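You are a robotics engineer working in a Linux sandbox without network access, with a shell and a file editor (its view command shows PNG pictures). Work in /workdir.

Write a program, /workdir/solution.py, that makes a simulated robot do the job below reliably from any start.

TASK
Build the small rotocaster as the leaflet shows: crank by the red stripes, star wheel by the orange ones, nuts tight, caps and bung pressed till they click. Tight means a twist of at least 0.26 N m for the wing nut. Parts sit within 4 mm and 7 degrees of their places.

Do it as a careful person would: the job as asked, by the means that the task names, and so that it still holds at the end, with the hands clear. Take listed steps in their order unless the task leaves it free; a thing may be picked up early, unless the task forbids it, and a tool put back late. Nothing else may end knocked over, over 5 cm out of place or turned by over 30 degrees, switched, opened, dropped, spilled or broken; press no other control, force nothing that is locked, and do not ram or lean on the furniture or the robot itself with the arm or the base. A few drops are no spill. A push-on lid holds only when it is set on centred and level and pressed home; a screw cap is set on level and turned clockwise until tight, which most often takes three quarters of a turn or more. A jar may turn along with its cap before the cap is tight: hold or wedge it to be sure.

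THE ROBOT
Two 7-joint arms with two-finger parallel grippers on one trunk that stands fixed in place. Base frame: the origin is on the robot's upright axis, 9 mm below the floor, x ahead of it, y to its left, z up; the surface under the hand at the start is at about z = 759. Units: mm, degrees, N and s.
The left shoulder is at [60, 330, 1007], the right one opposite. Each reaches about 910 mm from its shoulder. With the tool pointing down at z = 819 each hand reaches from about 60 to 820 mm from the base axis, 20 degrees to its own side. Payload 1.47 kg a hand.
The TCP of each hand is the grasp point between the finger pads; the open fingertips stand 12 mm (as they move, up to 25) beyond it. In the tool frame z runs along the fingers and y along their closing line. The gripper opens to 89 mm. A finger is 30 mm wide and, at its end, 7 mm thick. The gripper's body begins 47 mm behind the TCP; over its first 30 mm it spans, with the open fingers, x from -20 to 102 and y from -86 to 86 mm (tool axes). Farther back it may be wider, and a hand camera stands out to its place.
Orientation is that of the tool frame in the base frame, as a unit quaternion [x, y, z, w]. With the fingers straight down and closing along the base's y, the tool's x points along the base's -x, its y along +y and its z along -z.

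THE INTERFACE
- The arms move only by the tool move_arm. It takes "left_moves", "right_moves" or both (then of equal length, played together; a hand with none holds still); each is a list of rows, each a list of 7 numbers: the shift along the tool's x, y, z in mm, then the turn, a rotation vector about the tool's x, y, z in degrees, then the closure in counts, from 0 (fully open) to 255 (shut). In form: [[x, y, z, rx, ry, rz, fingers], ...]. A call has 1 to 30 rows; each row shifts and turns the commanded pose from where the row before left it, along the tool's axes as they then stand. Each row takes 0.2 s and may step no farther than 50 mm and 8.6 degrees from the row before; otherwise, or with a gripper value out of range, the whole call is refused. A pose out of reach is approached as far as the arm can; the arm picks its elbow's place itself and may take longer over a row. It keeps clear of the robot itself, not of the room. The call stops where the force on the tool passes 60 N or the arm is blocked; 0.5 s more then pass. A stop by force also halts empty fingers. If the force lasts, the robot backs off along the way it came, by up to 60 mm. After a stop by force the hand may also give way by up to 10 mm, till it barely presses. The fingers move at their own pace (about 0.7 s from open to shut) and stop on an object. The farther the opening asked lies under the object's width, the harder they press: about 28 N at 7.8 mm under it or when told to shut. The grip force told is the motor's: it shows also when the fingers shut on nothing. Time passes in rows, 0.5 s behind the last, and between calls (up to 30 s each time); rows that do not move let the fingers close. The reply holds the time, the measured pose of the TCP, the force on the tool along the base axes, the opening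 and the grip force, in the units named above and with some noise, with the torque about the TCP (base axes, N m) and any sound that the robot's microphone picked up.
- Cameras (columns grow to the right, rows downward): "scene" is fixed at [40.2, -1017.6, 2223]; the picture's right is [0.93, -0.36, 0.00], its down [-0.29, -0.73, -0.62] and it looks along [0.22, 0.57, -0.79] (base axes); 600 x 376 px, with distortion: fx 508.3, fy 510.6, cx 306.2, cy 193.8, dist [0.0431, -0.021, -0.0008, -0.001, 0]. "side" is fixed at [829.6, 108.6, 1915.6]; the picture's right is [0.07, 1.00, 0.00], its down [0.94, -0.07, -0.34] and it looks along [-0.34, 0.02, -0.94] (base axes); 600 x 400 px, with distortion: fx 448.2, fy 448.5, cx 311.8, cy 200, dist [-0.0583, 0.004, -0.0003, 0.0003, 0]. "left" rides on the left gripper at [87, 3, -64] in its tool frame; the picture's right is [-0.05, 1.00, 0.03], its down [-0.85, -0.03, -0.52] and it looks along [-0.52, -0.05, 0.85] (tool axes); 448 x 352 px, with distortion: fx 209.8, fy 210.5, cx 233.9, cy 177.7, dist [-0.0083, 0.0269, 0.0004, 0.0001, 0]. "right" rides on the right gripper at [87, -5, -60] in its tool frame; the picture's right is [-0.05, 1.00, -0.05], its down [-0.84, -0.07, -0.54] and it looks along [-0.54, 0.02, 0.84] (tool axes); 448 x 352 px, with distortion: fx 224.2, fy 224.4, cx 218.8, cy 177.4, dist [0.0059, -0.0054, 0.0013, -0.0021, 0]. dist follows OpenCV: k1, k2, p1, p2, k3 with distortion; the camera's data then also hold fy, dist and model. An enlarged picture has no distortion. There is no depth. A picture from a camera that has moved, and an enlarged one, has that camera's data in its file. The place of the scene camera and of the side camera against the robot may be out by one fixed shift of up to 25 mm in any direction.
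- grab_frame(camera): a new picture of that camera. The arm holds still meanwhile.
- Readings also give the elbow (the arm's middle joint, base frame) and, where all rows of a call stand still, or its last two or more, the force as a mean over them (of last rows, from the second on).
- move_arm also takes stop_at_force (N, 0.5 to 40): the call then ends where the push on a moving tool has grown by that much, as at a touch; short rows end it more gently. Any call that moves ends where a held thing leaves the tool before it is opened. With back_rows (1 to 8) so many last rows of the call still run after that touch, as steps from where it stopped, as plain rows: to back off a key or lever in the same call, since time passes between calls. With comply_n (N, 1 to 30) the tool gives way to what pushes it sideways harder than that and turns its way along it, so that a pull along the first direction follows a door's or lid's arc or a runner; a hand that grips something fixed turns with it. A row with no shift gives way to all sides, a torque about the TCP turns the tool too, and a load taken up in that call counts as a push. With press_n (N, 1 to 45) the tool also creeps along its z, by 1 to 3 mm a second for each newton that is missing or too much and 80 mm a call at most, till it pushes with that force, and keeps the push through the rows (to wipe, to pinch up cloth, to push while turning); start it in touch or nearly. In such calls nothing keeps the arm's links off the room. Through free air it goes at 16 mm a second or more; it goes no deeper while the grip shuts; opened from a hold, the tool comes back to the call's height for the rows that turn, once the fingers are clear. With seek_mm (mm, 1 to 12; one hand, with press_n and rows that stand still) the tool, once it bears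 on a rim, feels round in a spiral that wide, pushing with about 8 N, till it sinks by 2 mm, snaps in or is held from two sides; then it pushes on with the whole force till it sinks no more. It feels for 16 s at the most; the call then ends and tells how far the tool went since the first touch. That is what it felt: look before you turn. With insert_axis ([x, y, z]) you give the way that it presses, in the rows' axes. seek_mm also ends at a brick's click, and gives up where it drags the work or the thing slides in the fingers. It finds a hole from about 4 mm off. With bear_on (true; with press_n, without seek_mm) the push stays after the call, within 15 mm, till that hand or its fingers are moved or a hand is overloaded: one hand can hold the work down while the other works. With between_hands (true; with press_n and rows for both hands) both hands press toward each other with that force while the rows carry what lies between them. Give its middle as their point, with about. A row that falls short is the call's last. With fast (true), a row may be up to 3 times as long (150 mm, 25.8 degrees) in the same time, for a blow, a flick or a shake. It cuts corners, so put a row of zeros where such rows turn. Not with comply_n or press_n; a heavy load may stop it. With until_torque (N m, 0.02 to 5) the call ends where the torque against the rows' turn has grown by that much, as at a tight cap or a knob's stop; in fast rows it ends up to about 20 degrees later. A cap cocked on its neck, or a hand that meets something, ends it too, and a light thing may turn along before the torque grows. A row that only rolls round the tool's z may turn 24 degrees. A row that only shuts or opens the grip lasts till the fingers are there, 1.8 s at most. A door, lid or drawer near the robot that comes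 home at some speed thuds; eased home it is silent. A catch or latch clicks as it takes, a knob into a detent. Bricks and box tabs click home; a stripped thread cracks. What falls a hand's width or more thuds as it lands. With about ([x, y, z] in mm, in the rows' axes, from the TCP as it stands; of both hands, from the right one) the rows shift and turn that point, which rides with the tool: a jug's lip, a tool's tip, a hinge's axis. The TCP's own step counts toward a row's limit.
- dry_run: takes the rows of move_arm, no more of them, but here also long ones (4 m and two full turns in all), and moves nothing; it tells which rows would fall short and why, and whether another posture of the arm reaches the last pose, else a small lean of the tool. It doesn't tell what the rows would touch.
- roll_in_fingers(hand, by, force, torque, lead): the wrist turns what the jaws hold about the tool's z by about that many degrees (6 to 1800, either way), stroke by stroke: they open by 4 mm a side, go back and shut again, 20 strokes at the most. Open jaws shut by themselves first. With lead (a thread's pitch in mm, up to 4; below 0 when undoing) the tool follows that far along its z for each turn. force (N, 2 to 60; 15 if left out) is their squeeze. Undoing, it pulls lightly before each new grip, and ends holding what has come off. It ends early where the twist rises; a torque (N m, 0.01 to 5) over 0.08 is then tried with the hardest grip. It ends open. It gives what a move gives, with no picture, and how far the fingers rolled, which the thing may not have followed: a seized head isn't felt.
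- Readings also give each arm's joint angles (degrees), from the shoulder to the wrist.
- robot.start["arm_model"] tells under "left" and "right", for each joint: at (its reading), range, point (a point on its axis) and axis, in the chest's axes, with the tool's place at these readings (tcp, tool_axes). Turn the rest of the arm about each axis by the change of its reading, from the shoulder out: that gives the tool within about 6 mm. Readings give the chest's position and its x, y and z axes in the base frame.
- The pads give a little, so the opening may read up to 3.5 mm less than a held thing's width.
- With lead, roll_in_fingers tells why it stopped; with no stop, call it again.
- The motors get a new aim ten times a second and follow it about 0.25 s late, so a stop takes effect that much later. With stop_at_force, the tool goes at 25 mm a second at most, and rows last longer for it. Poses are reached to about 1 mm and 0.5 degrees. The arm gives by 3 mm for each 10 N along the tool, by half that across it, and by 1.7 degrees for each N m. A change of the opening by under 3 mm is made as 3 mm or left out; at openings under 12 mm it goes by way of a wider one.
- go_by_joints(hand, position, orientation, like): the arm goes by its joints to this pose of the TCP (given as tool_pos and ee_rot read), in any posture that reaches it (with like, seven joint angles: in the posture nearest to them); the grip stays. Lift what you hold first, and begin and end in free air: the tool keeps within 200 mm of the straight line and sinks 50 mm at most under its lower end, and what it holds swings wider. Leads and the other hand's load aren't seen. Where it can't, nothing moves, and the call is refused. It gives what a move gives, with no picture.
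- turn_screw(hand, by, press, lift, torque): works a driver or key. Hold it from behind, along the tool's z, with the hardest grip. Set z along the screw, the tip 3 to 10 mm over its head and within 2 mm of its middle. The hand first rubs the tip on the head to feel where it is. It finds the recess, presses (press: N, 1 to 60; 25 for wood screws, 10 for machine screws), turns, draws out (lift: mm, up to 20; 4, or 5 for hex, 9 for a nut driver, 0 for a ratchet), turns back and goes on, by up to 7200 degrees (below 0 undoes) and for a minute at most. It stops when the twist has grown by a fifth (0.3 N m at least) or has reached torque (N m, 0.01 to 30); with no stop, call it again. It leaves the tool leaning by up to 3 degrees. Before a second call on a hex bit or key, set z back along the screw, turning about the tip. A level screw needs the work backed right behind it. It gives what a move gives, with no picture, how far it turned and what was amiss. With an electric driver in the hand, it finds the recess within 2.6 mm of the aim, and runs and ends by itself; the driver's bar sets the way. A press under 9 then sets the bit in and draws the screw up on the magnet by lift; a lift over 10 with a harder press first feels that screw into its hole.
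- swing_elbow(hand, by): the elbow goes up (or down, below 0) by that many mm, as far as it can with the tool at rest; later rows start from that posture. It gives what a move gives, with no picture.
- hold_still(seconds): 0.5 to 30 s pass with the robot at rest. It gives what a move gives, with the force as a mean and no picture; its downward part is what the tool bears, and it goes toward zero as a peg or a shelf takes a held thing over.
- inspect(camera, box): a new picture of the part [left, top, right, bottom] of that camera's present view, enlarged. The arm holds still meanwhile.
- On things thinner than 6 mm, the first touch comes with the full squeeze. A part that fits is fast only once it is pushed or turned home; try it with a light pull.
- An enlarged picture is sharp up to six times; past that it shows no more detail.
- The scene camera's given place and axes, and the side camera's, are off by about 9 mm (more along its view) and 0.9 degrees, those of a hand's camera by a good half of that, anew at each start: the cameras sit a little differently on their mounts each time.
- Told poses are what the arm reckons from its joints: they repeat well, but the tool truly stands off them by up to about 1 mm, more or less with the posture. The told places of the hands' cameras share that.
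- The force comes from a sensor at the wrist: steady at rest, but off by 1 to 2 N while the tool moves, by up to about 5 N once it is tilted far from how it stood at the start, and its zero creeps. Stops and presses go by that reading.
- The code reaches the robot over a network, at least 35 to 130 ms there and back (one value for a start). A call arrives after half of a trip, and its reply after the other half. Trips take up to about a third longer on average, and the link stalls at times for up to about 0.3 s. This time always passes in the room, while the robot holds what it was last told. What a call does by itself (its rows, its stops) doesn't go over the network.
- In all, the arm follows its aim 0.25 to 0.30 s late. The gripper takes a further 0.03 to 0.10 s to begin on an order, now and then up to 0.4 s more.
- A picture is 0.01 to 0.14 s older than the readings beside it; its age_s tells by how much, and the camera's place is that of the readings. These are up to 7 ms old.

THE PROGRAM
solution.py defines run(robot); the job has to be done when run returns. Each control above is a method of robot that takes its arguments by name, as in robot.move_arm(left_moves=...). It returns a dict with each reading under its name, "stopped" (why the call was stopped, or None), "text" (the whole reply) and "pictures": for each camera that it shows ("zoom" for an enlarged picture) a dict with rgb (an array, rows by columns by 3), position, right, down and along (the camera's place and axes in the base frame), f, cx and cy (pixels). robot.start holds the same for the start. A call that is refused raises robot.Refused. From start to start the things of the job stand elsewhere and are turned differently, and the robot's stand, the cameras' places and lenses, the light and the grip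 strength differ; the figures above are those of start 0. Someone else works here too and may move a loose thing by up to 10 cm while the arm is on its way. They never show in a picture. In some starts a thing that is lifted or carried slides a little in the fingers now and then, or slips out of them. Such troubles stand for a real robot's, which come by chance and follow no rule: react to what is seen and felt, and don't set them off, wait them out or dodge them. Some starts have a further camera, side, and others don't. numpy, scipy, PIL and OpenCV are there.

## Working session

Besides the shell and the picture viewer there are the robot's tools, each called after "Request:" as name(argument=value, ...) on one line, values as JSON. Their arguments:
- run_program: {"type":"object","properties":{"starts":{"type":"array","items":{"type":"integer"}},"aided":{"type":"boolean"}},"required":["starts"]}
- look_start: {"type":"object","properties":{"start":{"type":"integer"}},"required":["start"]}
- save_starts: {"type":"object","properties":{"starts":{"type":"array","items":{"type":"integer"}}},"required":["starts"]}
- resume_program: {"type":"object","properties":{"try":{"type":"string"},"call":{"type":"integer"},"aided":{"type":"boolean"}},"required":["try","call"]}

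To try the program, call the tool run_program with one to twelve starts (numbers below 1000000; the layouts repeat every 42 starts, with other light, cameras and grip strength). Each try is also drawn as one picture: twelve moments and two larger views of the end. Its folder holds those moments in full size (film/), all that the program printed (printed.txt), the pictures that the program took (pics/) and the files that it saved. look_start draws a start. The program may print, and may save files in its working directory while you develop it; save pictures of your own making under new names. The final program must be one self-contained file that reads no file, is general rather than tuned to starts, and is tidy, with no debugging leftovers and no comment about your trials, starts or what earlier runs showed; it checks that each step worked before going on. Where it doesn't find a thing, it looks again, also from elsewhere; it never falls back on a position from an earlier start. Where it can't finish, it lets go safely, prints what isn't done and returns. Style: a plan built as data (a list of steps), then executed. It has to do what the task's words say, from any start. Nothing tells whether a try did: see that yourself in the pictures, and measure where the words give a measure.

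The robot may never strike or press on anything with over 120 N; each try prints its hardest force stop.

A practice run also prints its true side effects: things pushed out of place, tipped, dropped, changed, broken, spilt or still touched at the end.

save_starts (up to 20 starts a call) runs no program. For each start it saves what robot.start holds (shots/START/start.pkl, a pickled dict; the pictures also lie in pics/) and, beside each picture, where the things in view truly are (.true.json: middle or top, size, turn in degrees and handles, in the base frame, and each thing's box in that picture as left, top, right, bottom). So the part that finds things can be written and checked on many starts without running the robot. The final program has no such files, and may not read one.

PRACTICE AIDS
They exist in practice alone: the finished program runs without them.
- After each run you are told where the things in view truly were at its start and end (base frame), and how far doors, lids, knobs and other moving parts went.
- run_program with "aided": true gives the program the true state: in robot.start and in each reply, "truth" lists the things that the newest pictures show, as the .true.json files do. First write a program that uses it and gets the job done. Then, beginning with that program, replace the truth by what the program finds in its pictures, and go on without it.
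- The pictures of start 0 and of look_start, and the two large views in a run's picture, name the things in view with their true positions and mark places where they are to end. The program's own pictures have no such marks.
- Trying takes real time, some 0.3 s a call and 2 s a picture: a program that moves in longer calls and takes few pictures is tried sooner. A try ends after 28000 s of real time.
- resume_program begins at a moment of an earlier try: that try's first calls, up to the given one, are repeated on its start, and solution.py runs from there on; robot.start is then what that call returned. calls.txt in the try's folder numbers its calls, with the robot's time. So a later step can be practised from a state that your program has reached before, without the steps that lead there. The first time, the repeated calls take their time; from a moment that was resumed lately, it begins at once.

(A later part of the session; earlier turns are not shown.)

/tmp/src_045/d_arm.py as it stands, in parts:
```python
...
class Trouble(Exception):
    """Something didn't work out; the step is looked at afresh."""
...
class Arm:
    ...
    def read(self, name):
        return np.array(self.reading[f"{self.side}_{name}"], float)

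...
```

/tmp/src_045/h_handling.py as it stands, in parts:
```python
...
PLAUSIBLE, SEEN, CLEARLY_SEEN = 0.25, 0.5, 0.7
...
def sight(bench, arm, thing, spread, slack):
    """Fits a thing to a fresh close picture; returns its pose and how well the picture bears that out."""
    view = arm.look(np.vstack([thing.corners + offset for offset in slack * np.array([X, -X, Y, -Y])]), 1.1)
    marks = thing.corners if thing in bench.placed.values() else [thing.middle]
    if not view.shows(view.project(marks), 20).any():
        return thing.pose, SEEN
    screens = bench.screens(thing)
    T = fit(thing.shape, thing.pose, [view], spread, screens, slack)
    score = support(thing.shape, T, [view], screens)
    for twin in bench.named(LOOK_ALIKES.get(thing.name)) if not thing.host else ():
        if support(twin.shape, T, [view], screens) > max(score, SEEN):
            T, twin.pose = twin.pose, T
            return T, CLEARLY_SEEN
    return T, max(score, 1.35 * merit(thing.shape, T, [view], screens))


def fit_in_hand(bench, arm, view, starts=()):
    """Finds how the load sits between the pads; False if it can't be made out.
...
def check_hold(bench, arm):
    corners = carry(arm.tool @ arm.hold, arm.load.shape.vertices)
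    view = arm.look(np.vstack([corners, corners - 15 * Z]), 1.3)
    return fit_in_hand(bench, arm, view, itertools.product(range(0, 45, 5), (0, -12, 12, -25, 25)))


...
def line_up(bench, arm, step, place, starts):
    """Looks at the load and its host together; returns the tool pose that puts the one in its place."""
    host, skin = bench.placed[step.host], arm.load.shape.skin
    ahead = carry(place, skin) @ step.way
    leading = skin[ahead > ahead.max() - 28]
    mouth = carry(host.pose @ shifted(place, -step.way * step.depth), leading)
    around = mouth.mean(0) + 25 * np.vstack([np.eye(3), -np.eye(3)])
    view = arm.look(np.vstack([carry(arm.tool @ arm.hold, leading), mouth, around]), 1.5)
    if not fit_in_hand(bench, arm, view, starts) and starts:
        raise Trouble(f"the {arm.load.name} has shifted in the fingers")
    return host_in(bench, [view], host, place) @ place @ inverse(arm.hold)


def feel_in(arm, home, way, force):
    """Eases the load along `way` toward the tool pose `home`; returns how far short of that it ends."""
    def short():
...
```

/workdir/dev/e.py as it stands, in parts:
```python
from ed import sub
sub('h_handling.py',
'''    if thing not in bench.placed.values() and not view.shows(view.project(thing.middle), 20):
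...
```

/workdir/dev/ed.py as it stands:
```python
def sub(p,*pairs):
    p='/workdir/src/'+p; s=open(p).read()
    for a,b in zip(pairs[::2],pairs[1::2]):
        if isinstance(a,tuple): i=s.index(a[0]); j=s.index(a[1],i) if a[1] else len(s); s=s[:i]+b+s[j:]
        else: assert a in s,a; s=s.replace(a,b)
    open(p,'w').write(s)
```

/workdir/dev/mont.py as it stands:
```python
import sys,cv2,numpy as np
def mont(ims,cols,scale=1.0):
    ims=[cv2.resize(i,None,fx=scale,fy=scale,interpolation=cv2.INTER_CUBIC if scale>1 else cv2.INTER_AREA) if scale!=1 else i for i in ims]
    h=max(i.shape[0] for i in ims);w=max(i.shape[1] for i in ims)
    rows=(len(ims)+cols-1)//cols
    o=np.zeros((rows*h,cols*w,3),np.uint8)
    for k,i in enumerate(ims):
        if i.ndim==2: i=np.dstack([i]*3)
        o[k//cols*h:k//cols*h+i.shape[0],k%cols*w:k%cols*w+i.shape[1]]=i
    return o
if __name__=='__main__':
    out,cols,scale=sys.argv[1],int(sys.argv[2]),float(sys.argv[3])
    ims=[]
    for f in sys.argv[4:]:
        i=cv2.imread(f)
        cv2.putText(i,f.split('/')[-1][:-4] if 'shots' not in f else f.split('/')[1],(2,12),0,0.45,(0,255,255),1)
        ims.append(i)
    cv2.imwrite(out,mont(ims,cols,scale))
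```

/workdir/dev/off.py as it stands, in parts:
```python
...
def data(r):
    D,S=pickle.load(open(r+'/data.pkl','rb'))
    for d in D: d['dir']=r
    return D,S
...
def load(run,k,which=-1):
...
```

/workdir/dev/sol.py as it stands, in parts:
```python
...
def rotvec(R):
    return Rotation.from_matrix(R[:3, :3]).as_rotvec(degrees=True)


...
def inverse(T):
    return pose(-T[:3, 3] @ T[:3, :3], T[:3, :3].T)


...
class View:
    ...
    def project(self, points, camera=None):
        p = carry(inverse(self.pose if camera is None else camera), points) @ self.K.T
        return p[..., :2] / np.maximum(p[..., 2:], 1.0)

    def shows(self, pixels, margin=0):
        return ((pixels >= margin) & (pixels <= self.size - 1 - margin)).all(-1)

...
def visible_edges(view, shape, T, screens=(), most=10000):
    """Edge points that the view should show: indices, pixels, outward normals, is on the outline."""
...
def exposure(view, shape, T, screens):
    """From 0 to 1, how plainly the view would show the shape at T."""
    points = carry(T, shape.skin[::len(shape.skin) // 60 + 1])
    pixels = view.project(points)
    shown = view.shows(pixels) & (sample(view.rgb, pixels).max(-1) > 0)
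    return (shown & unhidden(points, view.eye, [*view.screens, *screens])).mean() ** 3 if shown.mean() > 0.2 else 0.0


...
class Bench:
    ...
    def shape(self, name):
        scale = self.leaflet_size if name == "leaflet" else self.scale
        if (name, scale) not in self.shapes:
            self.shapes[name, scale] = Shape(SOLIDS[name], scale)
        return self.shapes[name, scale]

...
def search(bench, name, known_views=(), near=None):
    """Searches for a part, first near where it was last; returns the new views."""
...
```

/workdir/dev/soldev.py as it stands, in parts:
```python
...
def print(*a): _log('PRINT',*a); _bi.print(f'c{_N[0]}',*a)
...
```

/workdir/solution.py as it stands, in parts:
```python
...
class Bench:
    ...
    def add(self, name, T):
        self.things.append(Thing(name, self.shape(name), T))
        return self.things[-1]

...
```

View /tmp/s.png

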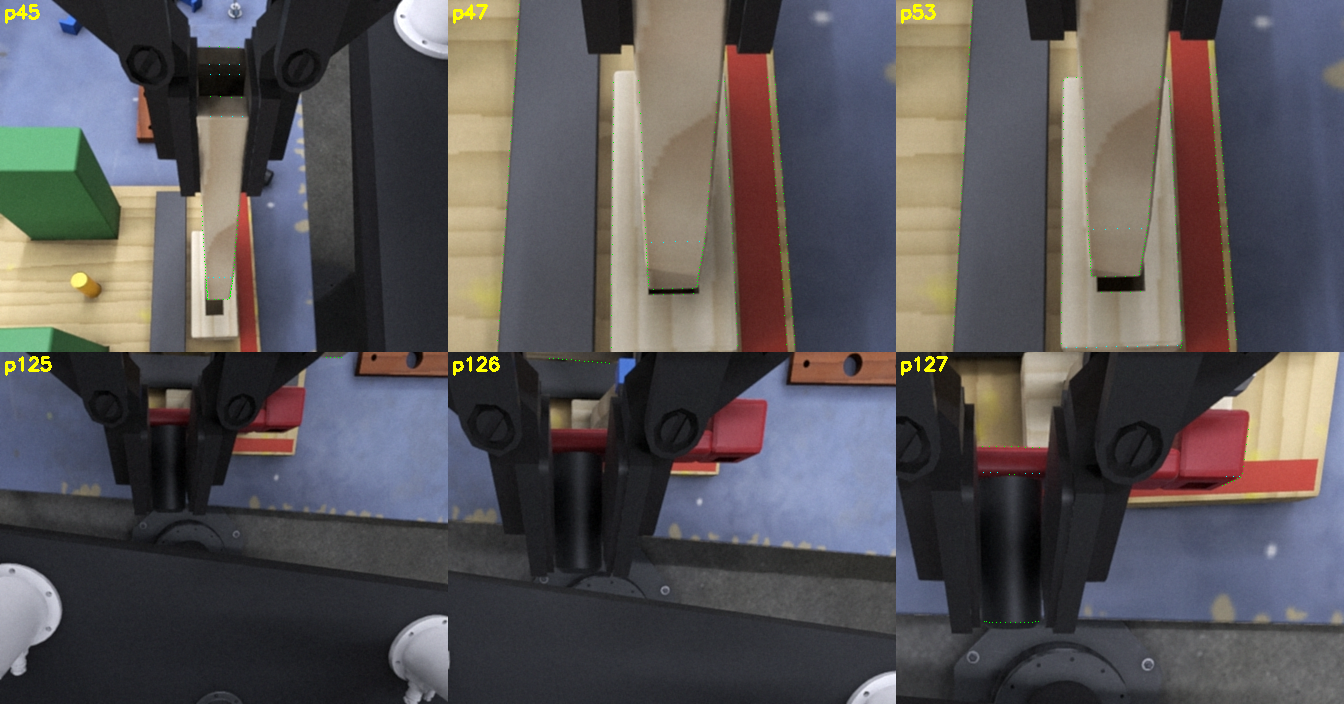

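```bash
cd /workdir/dev; grep -n "^def exposure" -A8 ../src/c*.py; cat > expo.py <<'E'
from off import *
rs=[(r,int(d.split('start')[1])) for r in (45,44) for d in sorted(glob.glob(f'/workdir/runs/{r:03d}_start*'))]
for n,(r,k) in enumerate(rs):
    if n%2!=int(sys.argv[1]): continue
    b,V=load(r,k,-1); D,_=data(f'/workdir/runs/{r:03d}_start{k}'); o=[]
    import re
    for l in open(f'/workdir/runs/{r:03d}_start{k}/log.txt'):
        m=re.match(r'\[\d+s c\d+ p(\d+)\] +sight (.*?) (\[.*) sup (.*)',l)
        if not m or m[2] not in('board','upright','outer frame','inner frame','lower mould','upper mould'): continue
        i=int(m[1])-1; d=D[i]; nm,T,U=d['fits'][0]; v=V[i]; sh=b.shape(nm)
        screens=[(b.shape(a),P) for a,P in d['things'] if not np.allclose(P,T)]
        e=exposure(v,sh,T,screens)
        if e<0.2: o.append(f"p{i+1} {nm[:7]} e{e:.2f} n{len(visible_edges(v,sh,T,screens)[0])} s{m[4]} r{np.linalg.norm(rotvec(U@inverse(T))):.1f};")
    print(r,k,*o,flush=True)
E
python3 expo.py 0 > /tmp/a0 2>&1 & python3 expo.py 1 > /tmp/a1 2>&1; wait; cat /tmp/a0 /tmp/a1 | cut -c1-330
```

```text
../src/cc_spotting.py:168:def exposure(view, shape, T, screens):
../src/cc_spotting.py-169-    """From 0 to 1, how plainly the view would show the shape at T."""
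../src/cc_spotting.py-170-    points = carry(T, shape.skin[::len(shape.skin) // 60 + 1])
../src/cc_spotting.py-171-    pixels = view.project(points)
../src/cc_spotting.py-172-    shown = view.shows(pixels) & (sample(view.rgb, pixels).max(-1) > 0)
../src/cc_spotting.py-173-    return (shown & unhidden(points, view.eye, [*view.screens, *screens])).mean() ** 3 if shown.mean() > 0.2 else 0.0
../src/cc_spotting.py-174-
../src/cc_spotting.py-175-
../src/cc_spotting.py-176-def merit(shape, T, views, screens):
45 146 p28 board e0.15 n737 s0.87 r0.0; p36 board e0.11 n710 s0.81 r0.0; p43 board e0.05 n554 s0.81 r0.0; p59 board e0.07 n559 s0.84 r0.0; p63 outer f e0.18 n605 s0.85 r0.0; p65 board e0.10 n607 s0.91 r0.0; p71 outer f e0.08 n428 s0.79 r0.1; p113 outer f e0.04 n348 s0.83 r0.2; p119 inner f e0.00 n38 s0.74 r0.0; p131 lower m e0.0
45 148 p35 board e0.05 n542 s0.81 r0.0; p41 board e0.01 n322 s0.89 r0.0; p47 board e0.10 n602 s0.88 r0.0; p53 board e0.19 n736 s0.86 r0.1; p57 outer f e0.05 n440 s0.83 r0.0; p59 board e0.09 n465 s0.89 r0.1; p65 outer f e0.00 n74 s0.88 r0.0; p112 outer f e0.02 n352 s0.74 r0.3; p128 inner f e0.03 n324 s0.74 r0.3; p134 inner f e0.1
45 150 p28 board e0.17 n735 s0.89 r0.0; p34 board e0.05 n485 s0.92 r0.1; p40 board e0.02 n350 s0.91 r0.0; p46 board e0.16 n609 s0.93 r0.1; p60 board e0.12 n489 s0.91 r0.0; p71 outer f e0.14 n436 s0.81 r0.2; p73 board e0.03 n395 s0.89 r0.1; p79 outer f e0.01 n263 s0.73 r0.1; p85 upright e0.08 n64 s0.73 r0.2; p100 upright e0.08 n8
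45 152 p36 board e0.09 n492 s0.89 r0.1; p42 board e0.05 n392 s0.8 r0.1; p54 board e0.05 n512 s0.85 r0.0; p58 outer f e0.12 n433 s0.79 r0.2; p60 board e0.04 n420 s0.9 r0.0; p66 outer f e0.00 n127 s0.73 r0.1; p88 upright e0.06 n38 s0.81 r1.5; p115 outer f e0.05 n283 s0.85 r0.0; p127 inner f e0.15 n510 s0.74 r0.2; p133 lower m e0.1
45 154 p48 board e0.09 n610 s0.79 r0.0; p54 board e0.03 n388 s0.79 r0.1; p66 board e0.18 n633 s0.87 r0.0; p70 outer f e0.12 n509 s0.84 r0.1; p72 board e0.13 n607 s0.76 r0.1; p78 outer f e0.00 n138 s0.74 r0.1; p84 upright e0.05 n29 s0.84 r0.5; p120 outer f e0.03 n329 s0.76 r0.1; p126 inner f e0.01 n162 s0.71 r0.0; p133 inner f e0
45 156 p35 board e0.09 n679 s0.79 r0.0; p41 board e0.03 n453 s0.84 r0.0; p73 board e0.11 n600 s0.9 r0.0; p80 board e0.01 n212 s0.89 r0.1; p84 outer f e0.18 n611 s0.82 r0.4; p86 outer f e0.03 n324 s0.74 r0.0; p90 outer f e0.03 n319 s0.74 r0.0; p92 board e0.02 n484 s0.8 r0.0; p98 outer f e0.00 n176 s0.77 r0.0; p111 upright e0.06 n
44 108 p28 board e0.15 n688 s0.9 r0.1; p35 board e0.06 n492 s0.9 r0.1; p41 board e0.02 n375 s0.89 r0.1; p57 outer f e0.07 n536 s0.89 r0.0; p59 board e0.12 n508 s0.79 r0.0; p65 outer f e0.00 n140 s0.73 r0.1; p80 upright e0.12 n95 s0.81 r0.3; p105 outer f e0.00 n161 s0.73 r0.1; p111 inner f e0.00 n123 s0.73 r0.0; p117 inner f e0.1
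44 127 p29 board e0.09 n690 s0.91 r0.0; p35 board e0.03 n505 s0.89 r0.1; p41 board e0.03 n461 s0.82 r0.2; p53 board e0.10 n669 s0.91 r0.0; p57 outer f e0.10 n396 s0.84 r0.2; p59 board e0.02 n404 s0.89 r0.0; p65 outer f e0.04 n385 s0.8 r0.2; p71 upright e0.06 n70 s0.78 r0.1; p91 outer f e0.10 n489 s0.9 r0.0; p105 outer f e0.01 n1
44 133 p29 board e0.17 n679 s0.82 r0.0; p35 board e0.08 n498 s0.92 r0.0; p41 board e0.02 n334 s0.92 r0.0; p47 board e0.16 n630 s0.9 r0.0; p53 board e0.06 n469 s0.93 r0.1; p59 board e0.13 n577 s0.77 r0.2; p65 outer f e0.00 n79 s0.87 r0.2; p84 upright e0.03 n35 s0.56 r1.0; p85 upright e0.06 n27 s0.55 r0.6; p114 outer f e0.00 n40 s
44 138 p35 board e0.19 n857 s0.75 r0.0; p41 board e0.02 n436 s0.89 r0.1; p63 board e0.05 n456 s0.81 r0.0; p76 outer f e0.09 n421 s0.86 r0.1; p114 outer f e0.01 n213 s0.69 r0.2; p126 inner f e0.17 n545 s0.67 r0.0; p156 inner f e0.17 n685 s0.83 r0.0; p166 inner f e0.17 n583 s0.75 r0.6; p172 inner f e0.19 n563 s0.71 r0.1; p189 inne
44 141 p29 board e0.15 n723 s0.84 r0.0; p36 board e0.15 n678 s0.81 r0.0; p42 board e0.08 n567 s0.76 r0.1; p54 board e0.09 n685 s0.75 r0.0; p58 outer f e0.05 n402 s0.85 r0.0; p60 board e0.10 n660 s0.83 r0.0; p66 outer f e0.05 n373 s0.8 r0.0; p74 upright e0.03 n30 s0.71 r0.3; p110 outer f e0.02 n187 s0.75 r0.2; p116 inner f e0.02 
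44 144 p29 board e0.14 n732 s0.88 r0.0; p35 board e0.07 n563 s0.85 r0.1; p41 board e0.02 n415 s0.8 r0.0; p47 board e0.17 n786 s0.88 r0.0; p53 board e0.15 n708 s0.84 r0.0; p57 outer f e0.16 n658 s0.79 r0.1; p59 board e0.15 n612 s0.76 r0.0; p65 outer f e0.00 n104 s0.84 r0.0; p80 upright e0.06 n37 s0.62 r0.9; p87 outer f e0.15 n558
45 147 p35 board e0.09 n614 s0.82 r0.0; p41 board e0.05 n465 s0.84 r0.1; p53 board e0.11 n563 s0.87 r0.0; p57 outer f e0.17 n463 s0.85 r0.1; p59 board e0.03 n514 s0.92 r0.0; p65 outer f e0.05 n324 s0.72 r0.1; p71 upright e0.04 n28 s0.74 r1.0; p116 outer f e0.04 n305 s0.87 r0.0; p122 inner f e0.03 n231 s0.85 r0.0; p140 inner f e0
45 149 p35 board e0.11 n556 s0.83 r0.1; p43 board e0.07 n475 s0.78 r0.0; p55 board e0.01 n249 s0.92 r0.1; p59 outer f e0.07 n368 s0.8 r0.0; p61 board e0.05 n510 s0.86 r0.1; p67 outer f e0.07 n312 s0.77 r0.1; p73 upright e0.13 n70 s0.8 r0.9; p114 outer f e0.04 n331 s0.74 r0.3; p120 inner f e0.00 n107 s0.75 r0.3; p127 inner f e0.1
45 151 p29 board e0.16 n823 s0.88 r0.0; p36 board e0.11 n677 s0.8 r0.0; p42 board e0.07 n532 s0.81 r0.0; p194 board e0.00 n139 s0.94 r0.0; p198 outer f e0.16 n567 s0.82 r0.2; p200 board e0.10 n566 s0.86 r0.0; p213 outer f e0.05 n296 s0.67 r0.1; p228 upright e0.04 n31 s0.67 r0.7; p257 outer f e0.04 n278 s0.82 r0.1; p265 inner f e
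45 153 p29 board e0.08 n747 s0.82 r0.0; p35 board e0.07 n572 s0.79 r0.0; p41 board e0.02 n394 s0.87 r0.0; p57 outer f e0.11 n470 s0.86 r0.1; p59 board e0.01 n444 s0.92 r0.0; p65 outer f e0.02 n270 s0.74 r0.3; p73 upright e0.06 n35 s0.77 r0.1; p91 outer f e0.12 n534 s0.86 r0.2; p105 outer f e0.03 n203 s0.82 r0.1; p111 inner f e0.
45 155 p29 board e0.16 n746 s0.85 r0.0; p35 board e0.04 n580 s0.81 r0.0; p41 board e0.06 n494 s0.82 r0.0; p47 board e0.15 n548 s0.89 r0.0; p59 board e0.16 n683 s0.91 r0.0; p65 outer f e0.03 n299 s0.74 r0.1; p88 upright e0.03 n39 s0.64 r0.1; p111 outer f e0.00 n127 s0.81 r0.2; p117 inner f e0.01 n257 s0.73 r0.3; p123 inner f e0.1
45 157 p29 board e0.18 n700 s0.85 r0.0; p35 board e0.10 n599 s0.86 r0.0; p41 board e0.17 n672 s0.85 r0.0; p47 board e0.08 n460 s0.84 r0.1; p56 board e0.06 n474 s0.86 r0.1; p60 outer f e0.09 n462 s0.8 r0.0; p62 board e0.17 n597 s0.92 r0.0; p68 outer f e0.00 n159 s0.83 r0.2; p74 upright e0.19 n98 s0.74 r0.1; p81 upright e0.03 n35 
44 114 p35 board e0.03 n526 s0.8 r0.1; p41 board e0.02 n403 s0.79 r0.1; p47 board e0.17 n657 s0.86 r0.0; p56 board e0.11 n621 s0.89 r0.0; p60 outer f e0.12 n448 s0.8 r0.5; p62 outer f e0.03 n365 s0.83 r0.2; p64 board e0.02 n430 s0.86 r0.1; p70 outer f e0.00 n167 s0.7 r0.3; p83 upright e0.02 n31 s0.62 r0.6;
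44 131 p39 board e0.11 n662 s0.88 r0.0; p45 board e0.09 n580 s0.82 r0.0; p51 board e0.09 n496 s0.82 r0.0; p63 board e0.08 n521 s0.8 r0.0; p67 outer f e0.15 n450 s0.85 r0.1; p69 board e0.04 n423 s0.92 r0.0; p75 outer f e0.00 n136 s0.68 r0.6; p129 outer f e0.00 n125 s0.81 r0.1; p135 inner f e0.04 n313 s0.76 r0.1; p141 inner f e0.1
44 137 p29 board e0.15 n684 s0.88 r0.0; p35 board e0.06 n519 s0.88 r0.0; p43 board e0.04 n416 s0.9 r0.1; p59 outer f e0.14 n486 s0.84 r0.1; p61 board e0.05 n472 s0.86 r0.0; p67 outer f e0.02 n305 s0.78 r0.1; p84 upright e0.08 n69 s0.89 r0.1; p105 outer f e0.03 n295 s0.87 r0.0; p113 inner f e0.02 n199 s0.67 r0.3; p119 inner f e0.
44 139 p29 board e0.11 n816 s0.77 r0.0; p35 board e0.14 n669 s0.8 r0.0; p41 board e0.05 n585 s0.78 r0.0; p47 board e0.14 n684 s0.91 r0.1; p57 outer f e0.05 n395 s0.85 r0.1; p59 board e0.09 n593 s0.89 r0.0; p65 outer f e0.06 n351 s0.77 r0.0; p73 upright e0.09 n40 s0.68 r0.6; p87 outer f e0.03 n532 s0.83 r0.1; p110 outer f e0.10 n
44 143 p41 board e0.05 n481 s0.81 r0.0; p57 outer f e0.15 n507 s0.89 r0.0; p59 board e0.09 n535 s0.78 r0.1; p65 outer f e0.02 n355 s0.76 r0.2; p118 outer f e0.00 n163 s0.76 r0.1; p124 inner f e0.19 n430 s0.8 r0.1; p130 inner f e0.15 n580 s0.8 r0.1; p142 inner f e0.13 n623 s0.79 r0.1; p154 inner f e0.16 n633 s0.77 r0.1; p159 inne
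44 145 p29 board e0.16 n704 s0.83 r0.0; p35 board e0.06 n547 s0.91 r0.0; p41 board e0.02 n430 s0.88 r0.1; p57 outer f e0.12 n471 s0.84 r0.0; p59 board e0.03 n465 s0.89 r0.0; p65 outer f e0.08 n379 s0.84 r0.1; p71 upright e0.04 n32 s0.75 r1.1; p80 upright e0.03 n32 s0.74 r0.0; p110 outer f e0.02 n224 s0.75 r0.3; p116 inner f e0.0
```

```bash
cd /workdir/dev; cat /tmp/a0 /tmp/a1 | python3 -c "
import sys,re
for l in sys.stdin:
    h=l.split()[:2]
    o=[x.strip() for x in l.split(';') if re.search(r' n(\d+)',x) and int(re.search(r' n(\d+)',x)[1])<(26 if 'upright' in x else 60)]
    if o: print(*h,o)
"
```

```text
45 146 ['p119 inner f e0.00 n38 s0.74 r0.0']
45 150 ['p125 outer f e0.00 n6 s0.52 r0.1', 'p126 outer f e0.00 n15 s0.63 r2.5']
44 133 ['p114 outer f e0.00 n40 s0.8 r0.4']
45 157 ['p102 outer f e0.00 n18 s0.73 r0.0']
```

```bash
cd /workdir/dev; python3 - <<'E'
from ed import sub
sub('h_handling.py',
'''    marks = thing.corners if thing in bench.placed.values() else [thing.middle]
    if not view.shows(view.project(marks), 20).any():
        return thing.pose, SEEN
    screens = bench.screens(thing)
''','''    screens = bench.screens(thing)
    if thing in bench.placed.values():
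        in_view = len(visible_edges(view, thing.shape, thing.pose, screens)[0]) > 20
    else:
        in_view = view.shows(view.project([thing.middle]), 20).any()
    if not in_view:
        return thing.pose, SEEN
''',
'''    host, skin = bench.placed[step.host], arm.load.shape.skin
''','''    host, skin, hold = bench.placed[step.host], arm.load.shape.skin, arm.hold
''',
'''    """Looks at the load and its host together; returns the tool pose that puts the one in its place."""''',
'''    """Looks at the load and its host together; returns the tool pose that puts the one in its place.

    A long slide in the fingers is believed only if a view of the whole load shows it too.
    """''',
'''        raise Trouble(f"the {arm.load.name} has shifted in the fingers")
''','''        raise Trouble(f"the {arm.load.name} has shifted in the fingers")
    if starts and np.linalg.norm((arm.hold - hold)[:3, 3]) > 5:
        slid, arm.hold = arm.hold, hold
        if not (check_hold(bench, arm) and fit_in_hand(bench, arm, view)):
            arm.hold = slid
''')
E
cd ..; python3 dev/build.py dev/log.py "_LIMIT=12000"; grep -h " hand " runs/04[45]_start*/log.txt | wc -l; for f in runs/04[0245]_start*/log.txt; do python3 - $f <<'E'
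import sys,re,numpy as np
L=open(sys.argv[1]).read().split('\n')
for i,l in enumerate(L[:-1]):
    m=re.match(r'\[\d+s (c\d+) (p\d+)\] +hand (.*?) \[(.*?)\] \[(.*?)\] sup (.*)',l)
    if m and ' host ' in L[i+1] and np.linalg.norm([float(x) for x in m[4].split()])>4:
        sh=next((x.split()[-1] for x in L[i:i+30] if 'SHORT' in x),None)
        print(sys.argv[1][5:17],m[1],m[2],m[3],m[4],'|',m[5],m[6],'short',sh)
E
done; sed -n 200,330p src/d_arm.py
```

```text
1506
040_start65/ c179 p48 upright -0.3 -0.2  4.5 | -0.4  0.3  0.2 0.88 short -4.52
042_start130 c274 p58 upright -3.6  0.1 -2.3 |  0.7 -3.6  0.7 0.78 short 25.33
042_start130 c282 p59 upright -2.5 -1.   4.3 | 0.1 3.5 0.1 0.89 short 25.96
045_start150 c178 p47 upright -3.6 -0.1  9.6 | -0.4 -0.1 -0.3 0.9 short 21.64
045_start151 c583 p195 upright -1.5  0.2  6.4 |  0.3  3.1 -0.3 0.87 short -3.56
045_start154 c298 p67 upright -1.  -0.3  4.2 |  0.2 -0.3  0.1 0.86 short -4.61
045_start154 c910 p168 wing nut -1.1  0.1  4.1 | -0.   3.4  0.1 0.9 short 6.52
            if np.abs([*shift, *by[:2]]).max() < 1e-6:
                shift, by, n = 0 * shift, by * Z, int(np.ceil(abs(by[2]) / 23))
            rows += [[*shift / n @ here[:3, :3] @ turn(by * i / n), *by / n] for i in range(n)]
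            here = T
        return rows

    def set_gap(self, gap):
        """The opening that the fingers take from the next move on."""
        self.closure = int(np.clip(round(255 * (1 - gap / FULL_GAP)), 0, 255))

    def call(self, control, **arguments):
        try:
            reply = getattr(self.robot, control)(**arguments)
        except self.robot.Refused as refusal:
            raise Trouble(f"the {self.side} arm refused: {refusal}") from refusal
        self.heard += reply.get("heard") or ""
        return reply

    def note(self, reading):
        """Takes in the reply to a move; returns why the move was stopped, if it was."""
        self.reading = reading
        if self.load and self.gap < 0.6 * self.held_gap:
            thing, self.load, self.aim, self.doubt = self.load, None, self.tool, 9.0
            thing.pose, thing.astray = self.tool @ self.hold, True
            raise Trouble(f"the {thing.name} has slipped out of the fingers")
        return reading["stopped"]

    def send(self, rows, **options):
        rows = [[float(v) for v in row] + [self.closure] for row in rows]
        return self.note(self.call("move_arm", **{self.side + "_moves": rows}, **options))

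    def move(self, *path, stride=45, **options):
        """Goes through free air; True unless something stopped it."""
        rows = self.rows(path, stride) + [[0] * 6]
        self.doubt += (0.003 * np.linalg.norm(path[-1][:3, 3] - self.aim[:3, 3])) ** 2 + 1e-3
        self.aim = path[-1]
        if any(self.send(rows[i:i + 30], **options) for i in range(0, len(rows), 30)):
            self.aim, self.doubt = self.tool, 1.0
            return False
        miss = twist_between(self.aim, self.tool)
        arrived = np.abs(miss).max() < 2.5 or self.doubt > 5
        gain = self.doubt / (self.doubt + 0.12) if arrived else 1.0
        self.aim = nudged(self.aim, miss * np.repeat([gain, max(gain, 0.5)], 3))
        self.doubt = 0.12 * gain
        return arrived

    def settle(self, T, point, way):
        """Goes to T, and tries again while this point of the tool ends off the line along `way`."""
        for _ in range(4):
            self.move(T)
            miss = carry(T, point) - carry(self.tool, point)
            if self.reading["stopped"] or np.linalg.norm(np.cross(miss, way)) < 0.35 and abs(miss @ way) < 2.9:
                break
            T = shifted(T, -0.4 * way)
        if self.reading["stopped"] or np.linalg.norm(miss) > 3:
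            raise Trouble(f"the {self.side} hand can't get to its place")

    def tare(self):
        self.idle_force, self.idle_twist = self.read("contact_force"), self.read("moment")[2]

    def advance(self, way, distance, force, stride=4.0):
        """Goes straight on till it is pushed back with this force; True if it was."""
        n = int(np.clip(distance / stride, 1, 29)) + 1
        touched = self.send([[*way @ self.aim[:3, :3] * distance / n, 0, 0, 0]] * n, stop_at_force=force)
        gone = (self.tool - self.aim)[:3, 3] @ way if touched else distance
        self.aim = shifted(self.aim, way * gone)
        return bool(touched)

    def press(self, way, force, path=(), rest=5, **options):
        """Pushes along `way` with this force, all along the path; returns why it was stopped, if it was."""
        rows = self.rows(path, 3) + [[0] * 6] * rest
        stopped = self.send(rows, press_n=float(np.clip(force - self.idle_force @ way, 1, MOST_PRESS)),
                            insert_axis=(way @ self.aim[:3, :3]).tolist(), **options)
        aim = path[-1] if path else self.aim
        self.aim = self.tool if stopped else shifted(aim, way * (((self.tool - aim)[:3, 3] - GIVE * self.force) @ way))
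        self.doubt = 9.0
        if force > MOST_PRESS and not stopped:
            self.move(shifted(self.aim, way * (force - MOST_PRESS) * 0.3), stride=0.5)
        return stopped

    def yielded(self, way):
        """The commanded pose, moved so as to take most of the sideways strain off the hand."""
        return shifted(self.aim, 0.25 * (self.force - way * (self.force @ way)))

    def ease(self, way):
        """Stops pushing."""
        self.press(way, 1, rest=4 + int(np.linalg.norm(self.force) / 6))
        self.move(self.tool, stride=3)

    def room_to_roll(self, sense):
        """How many degrees the wrist may still roll clockwise (+1) or the other way (-1)."""
        return 158 + sense * self.outward * self.read("joint angles")[6]

    def grip(self, gap):
        """Opens or shuts the fingers; returns the opening that they reach."""
        self.set_gap(gap)
        self.send([[0] * 6] * 2)
        return self.gap

    def rejoin(self, T):
        """Goes to T by the joints, ending elbow-up; False if there is no way."""
        joints = self.posture(T)
        T = nudged(T, -self.jacobian(joints) @ self.joint_errors)
        try:
            reading = self.call("go_by_joints", hand=self.side, position=T[:3, 3].tolist(), like=joints.tolist(),
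                                orientation=Rotation.from_matrix(T[:3, :3]).as_quat().tolist())
        except Trouble:
            return False
        stopped = self.note(reading)
        self.aim, self.doubt = self.tool, 1.0
        if stopped:
            raise Trouble(f"the {self.side} arm was held up on its way")
        return True

    # Looking

    def fingers(self):
        """The fingers as a shape, to tell what they hide; a little enlarged unless that would cover a thin load."""
        margin = np.array([-0.7, -0.2, -0.2] if 1.5 < self.gap < 6 else [1.2] * 3)
        return Screen([box(*extents.T) for extents in hand_boxes(self.gap)[:6] + [-margin, margin]])

    def picture(self, window=None):
        """A picture from the hand: all of it, or the window (left, top, right, bottom) enlarged."""
        if window is None:
            picture = self.call("grab_frame", camera=self.side)["pictures"][self.side]
        else:
            window = [int(round(v)) for v in window]
            picture = self.call("inspect", camera=self.side, box=window)["pictures"]["zoom"]
        told, jacobian = camera_pose(picture) @ inverse(self.told_mount), self.jacobian(self.read("joint angles"))
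        view = View(picture, nudged(told, jacobian @ self.joint_errors), self.mount)
        view.arm, view.fingers, view.told, view.jacobian = self, self.fingers(), told, jacobian
```

```bash
cd /workdir; sed -i 's/\[:3, 3\]) > 5:\n        slid//' src/h_handling.py; cd dev; python3 - <<'E'
from ed import sub
sub('h_handling.py','np.linalg.norm((arm.hold - hold)[:3, 3]) > 5:','np.linalg.norm((arm.hold - hold)[:3, 3]) > 3.5:')
E
cd ..; python3 dev/build.py; python3 - <<'E'
import ast,re,collections
src=open('/workdir/solution.py').read(); t=ast.parse(src)
words=collections.Counter(re.findall(r'\w+',src))
names=set()
for n in ast.walk(t):
    if isinstance(n,(ast.FunctionDef,ast.ClassDef)): names.add(n.name)
    if isinstance(n,ast.Name) and isinstance(n.ctx,ast.Store): names.add(n.id)
    if isinstance(n,ast.Attribute) and isinstance(n.ctx,ast.Store): names.add(n.attr)
print('once:',sorted(n for n in names if words[n]<2))
for f in [n for n in ast.walk(t) if isinstance(n,ast.FunctionDef)]:
    st={n.id for n in ast.walk(f) if isinstance(n,ast.Name) and isinstance(n.ctx,ast.Store)}|{a.arg for a in f.args.args}
    ld={n.id for n in ast.walk(f) if isinstance(n,ast.Name) and isinstance(n.ctx,ast.Load)}
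    if st-ld-{'_','self'}: print(f.name,st-ld-{'_','self'})
print(len(src.split('\n')),max(map(len,src.split('\n'))), sum(len(l)>120 for l in src.split('\n')))
E
rm -rf /tmp/src_046; cp -r src /tmp/src_046; python3 dev/build.py dev/log.py "_LIMIT=12000"; python3 -c "import solution"
```

```text
once: ['__missing__']
2751 127 9
```

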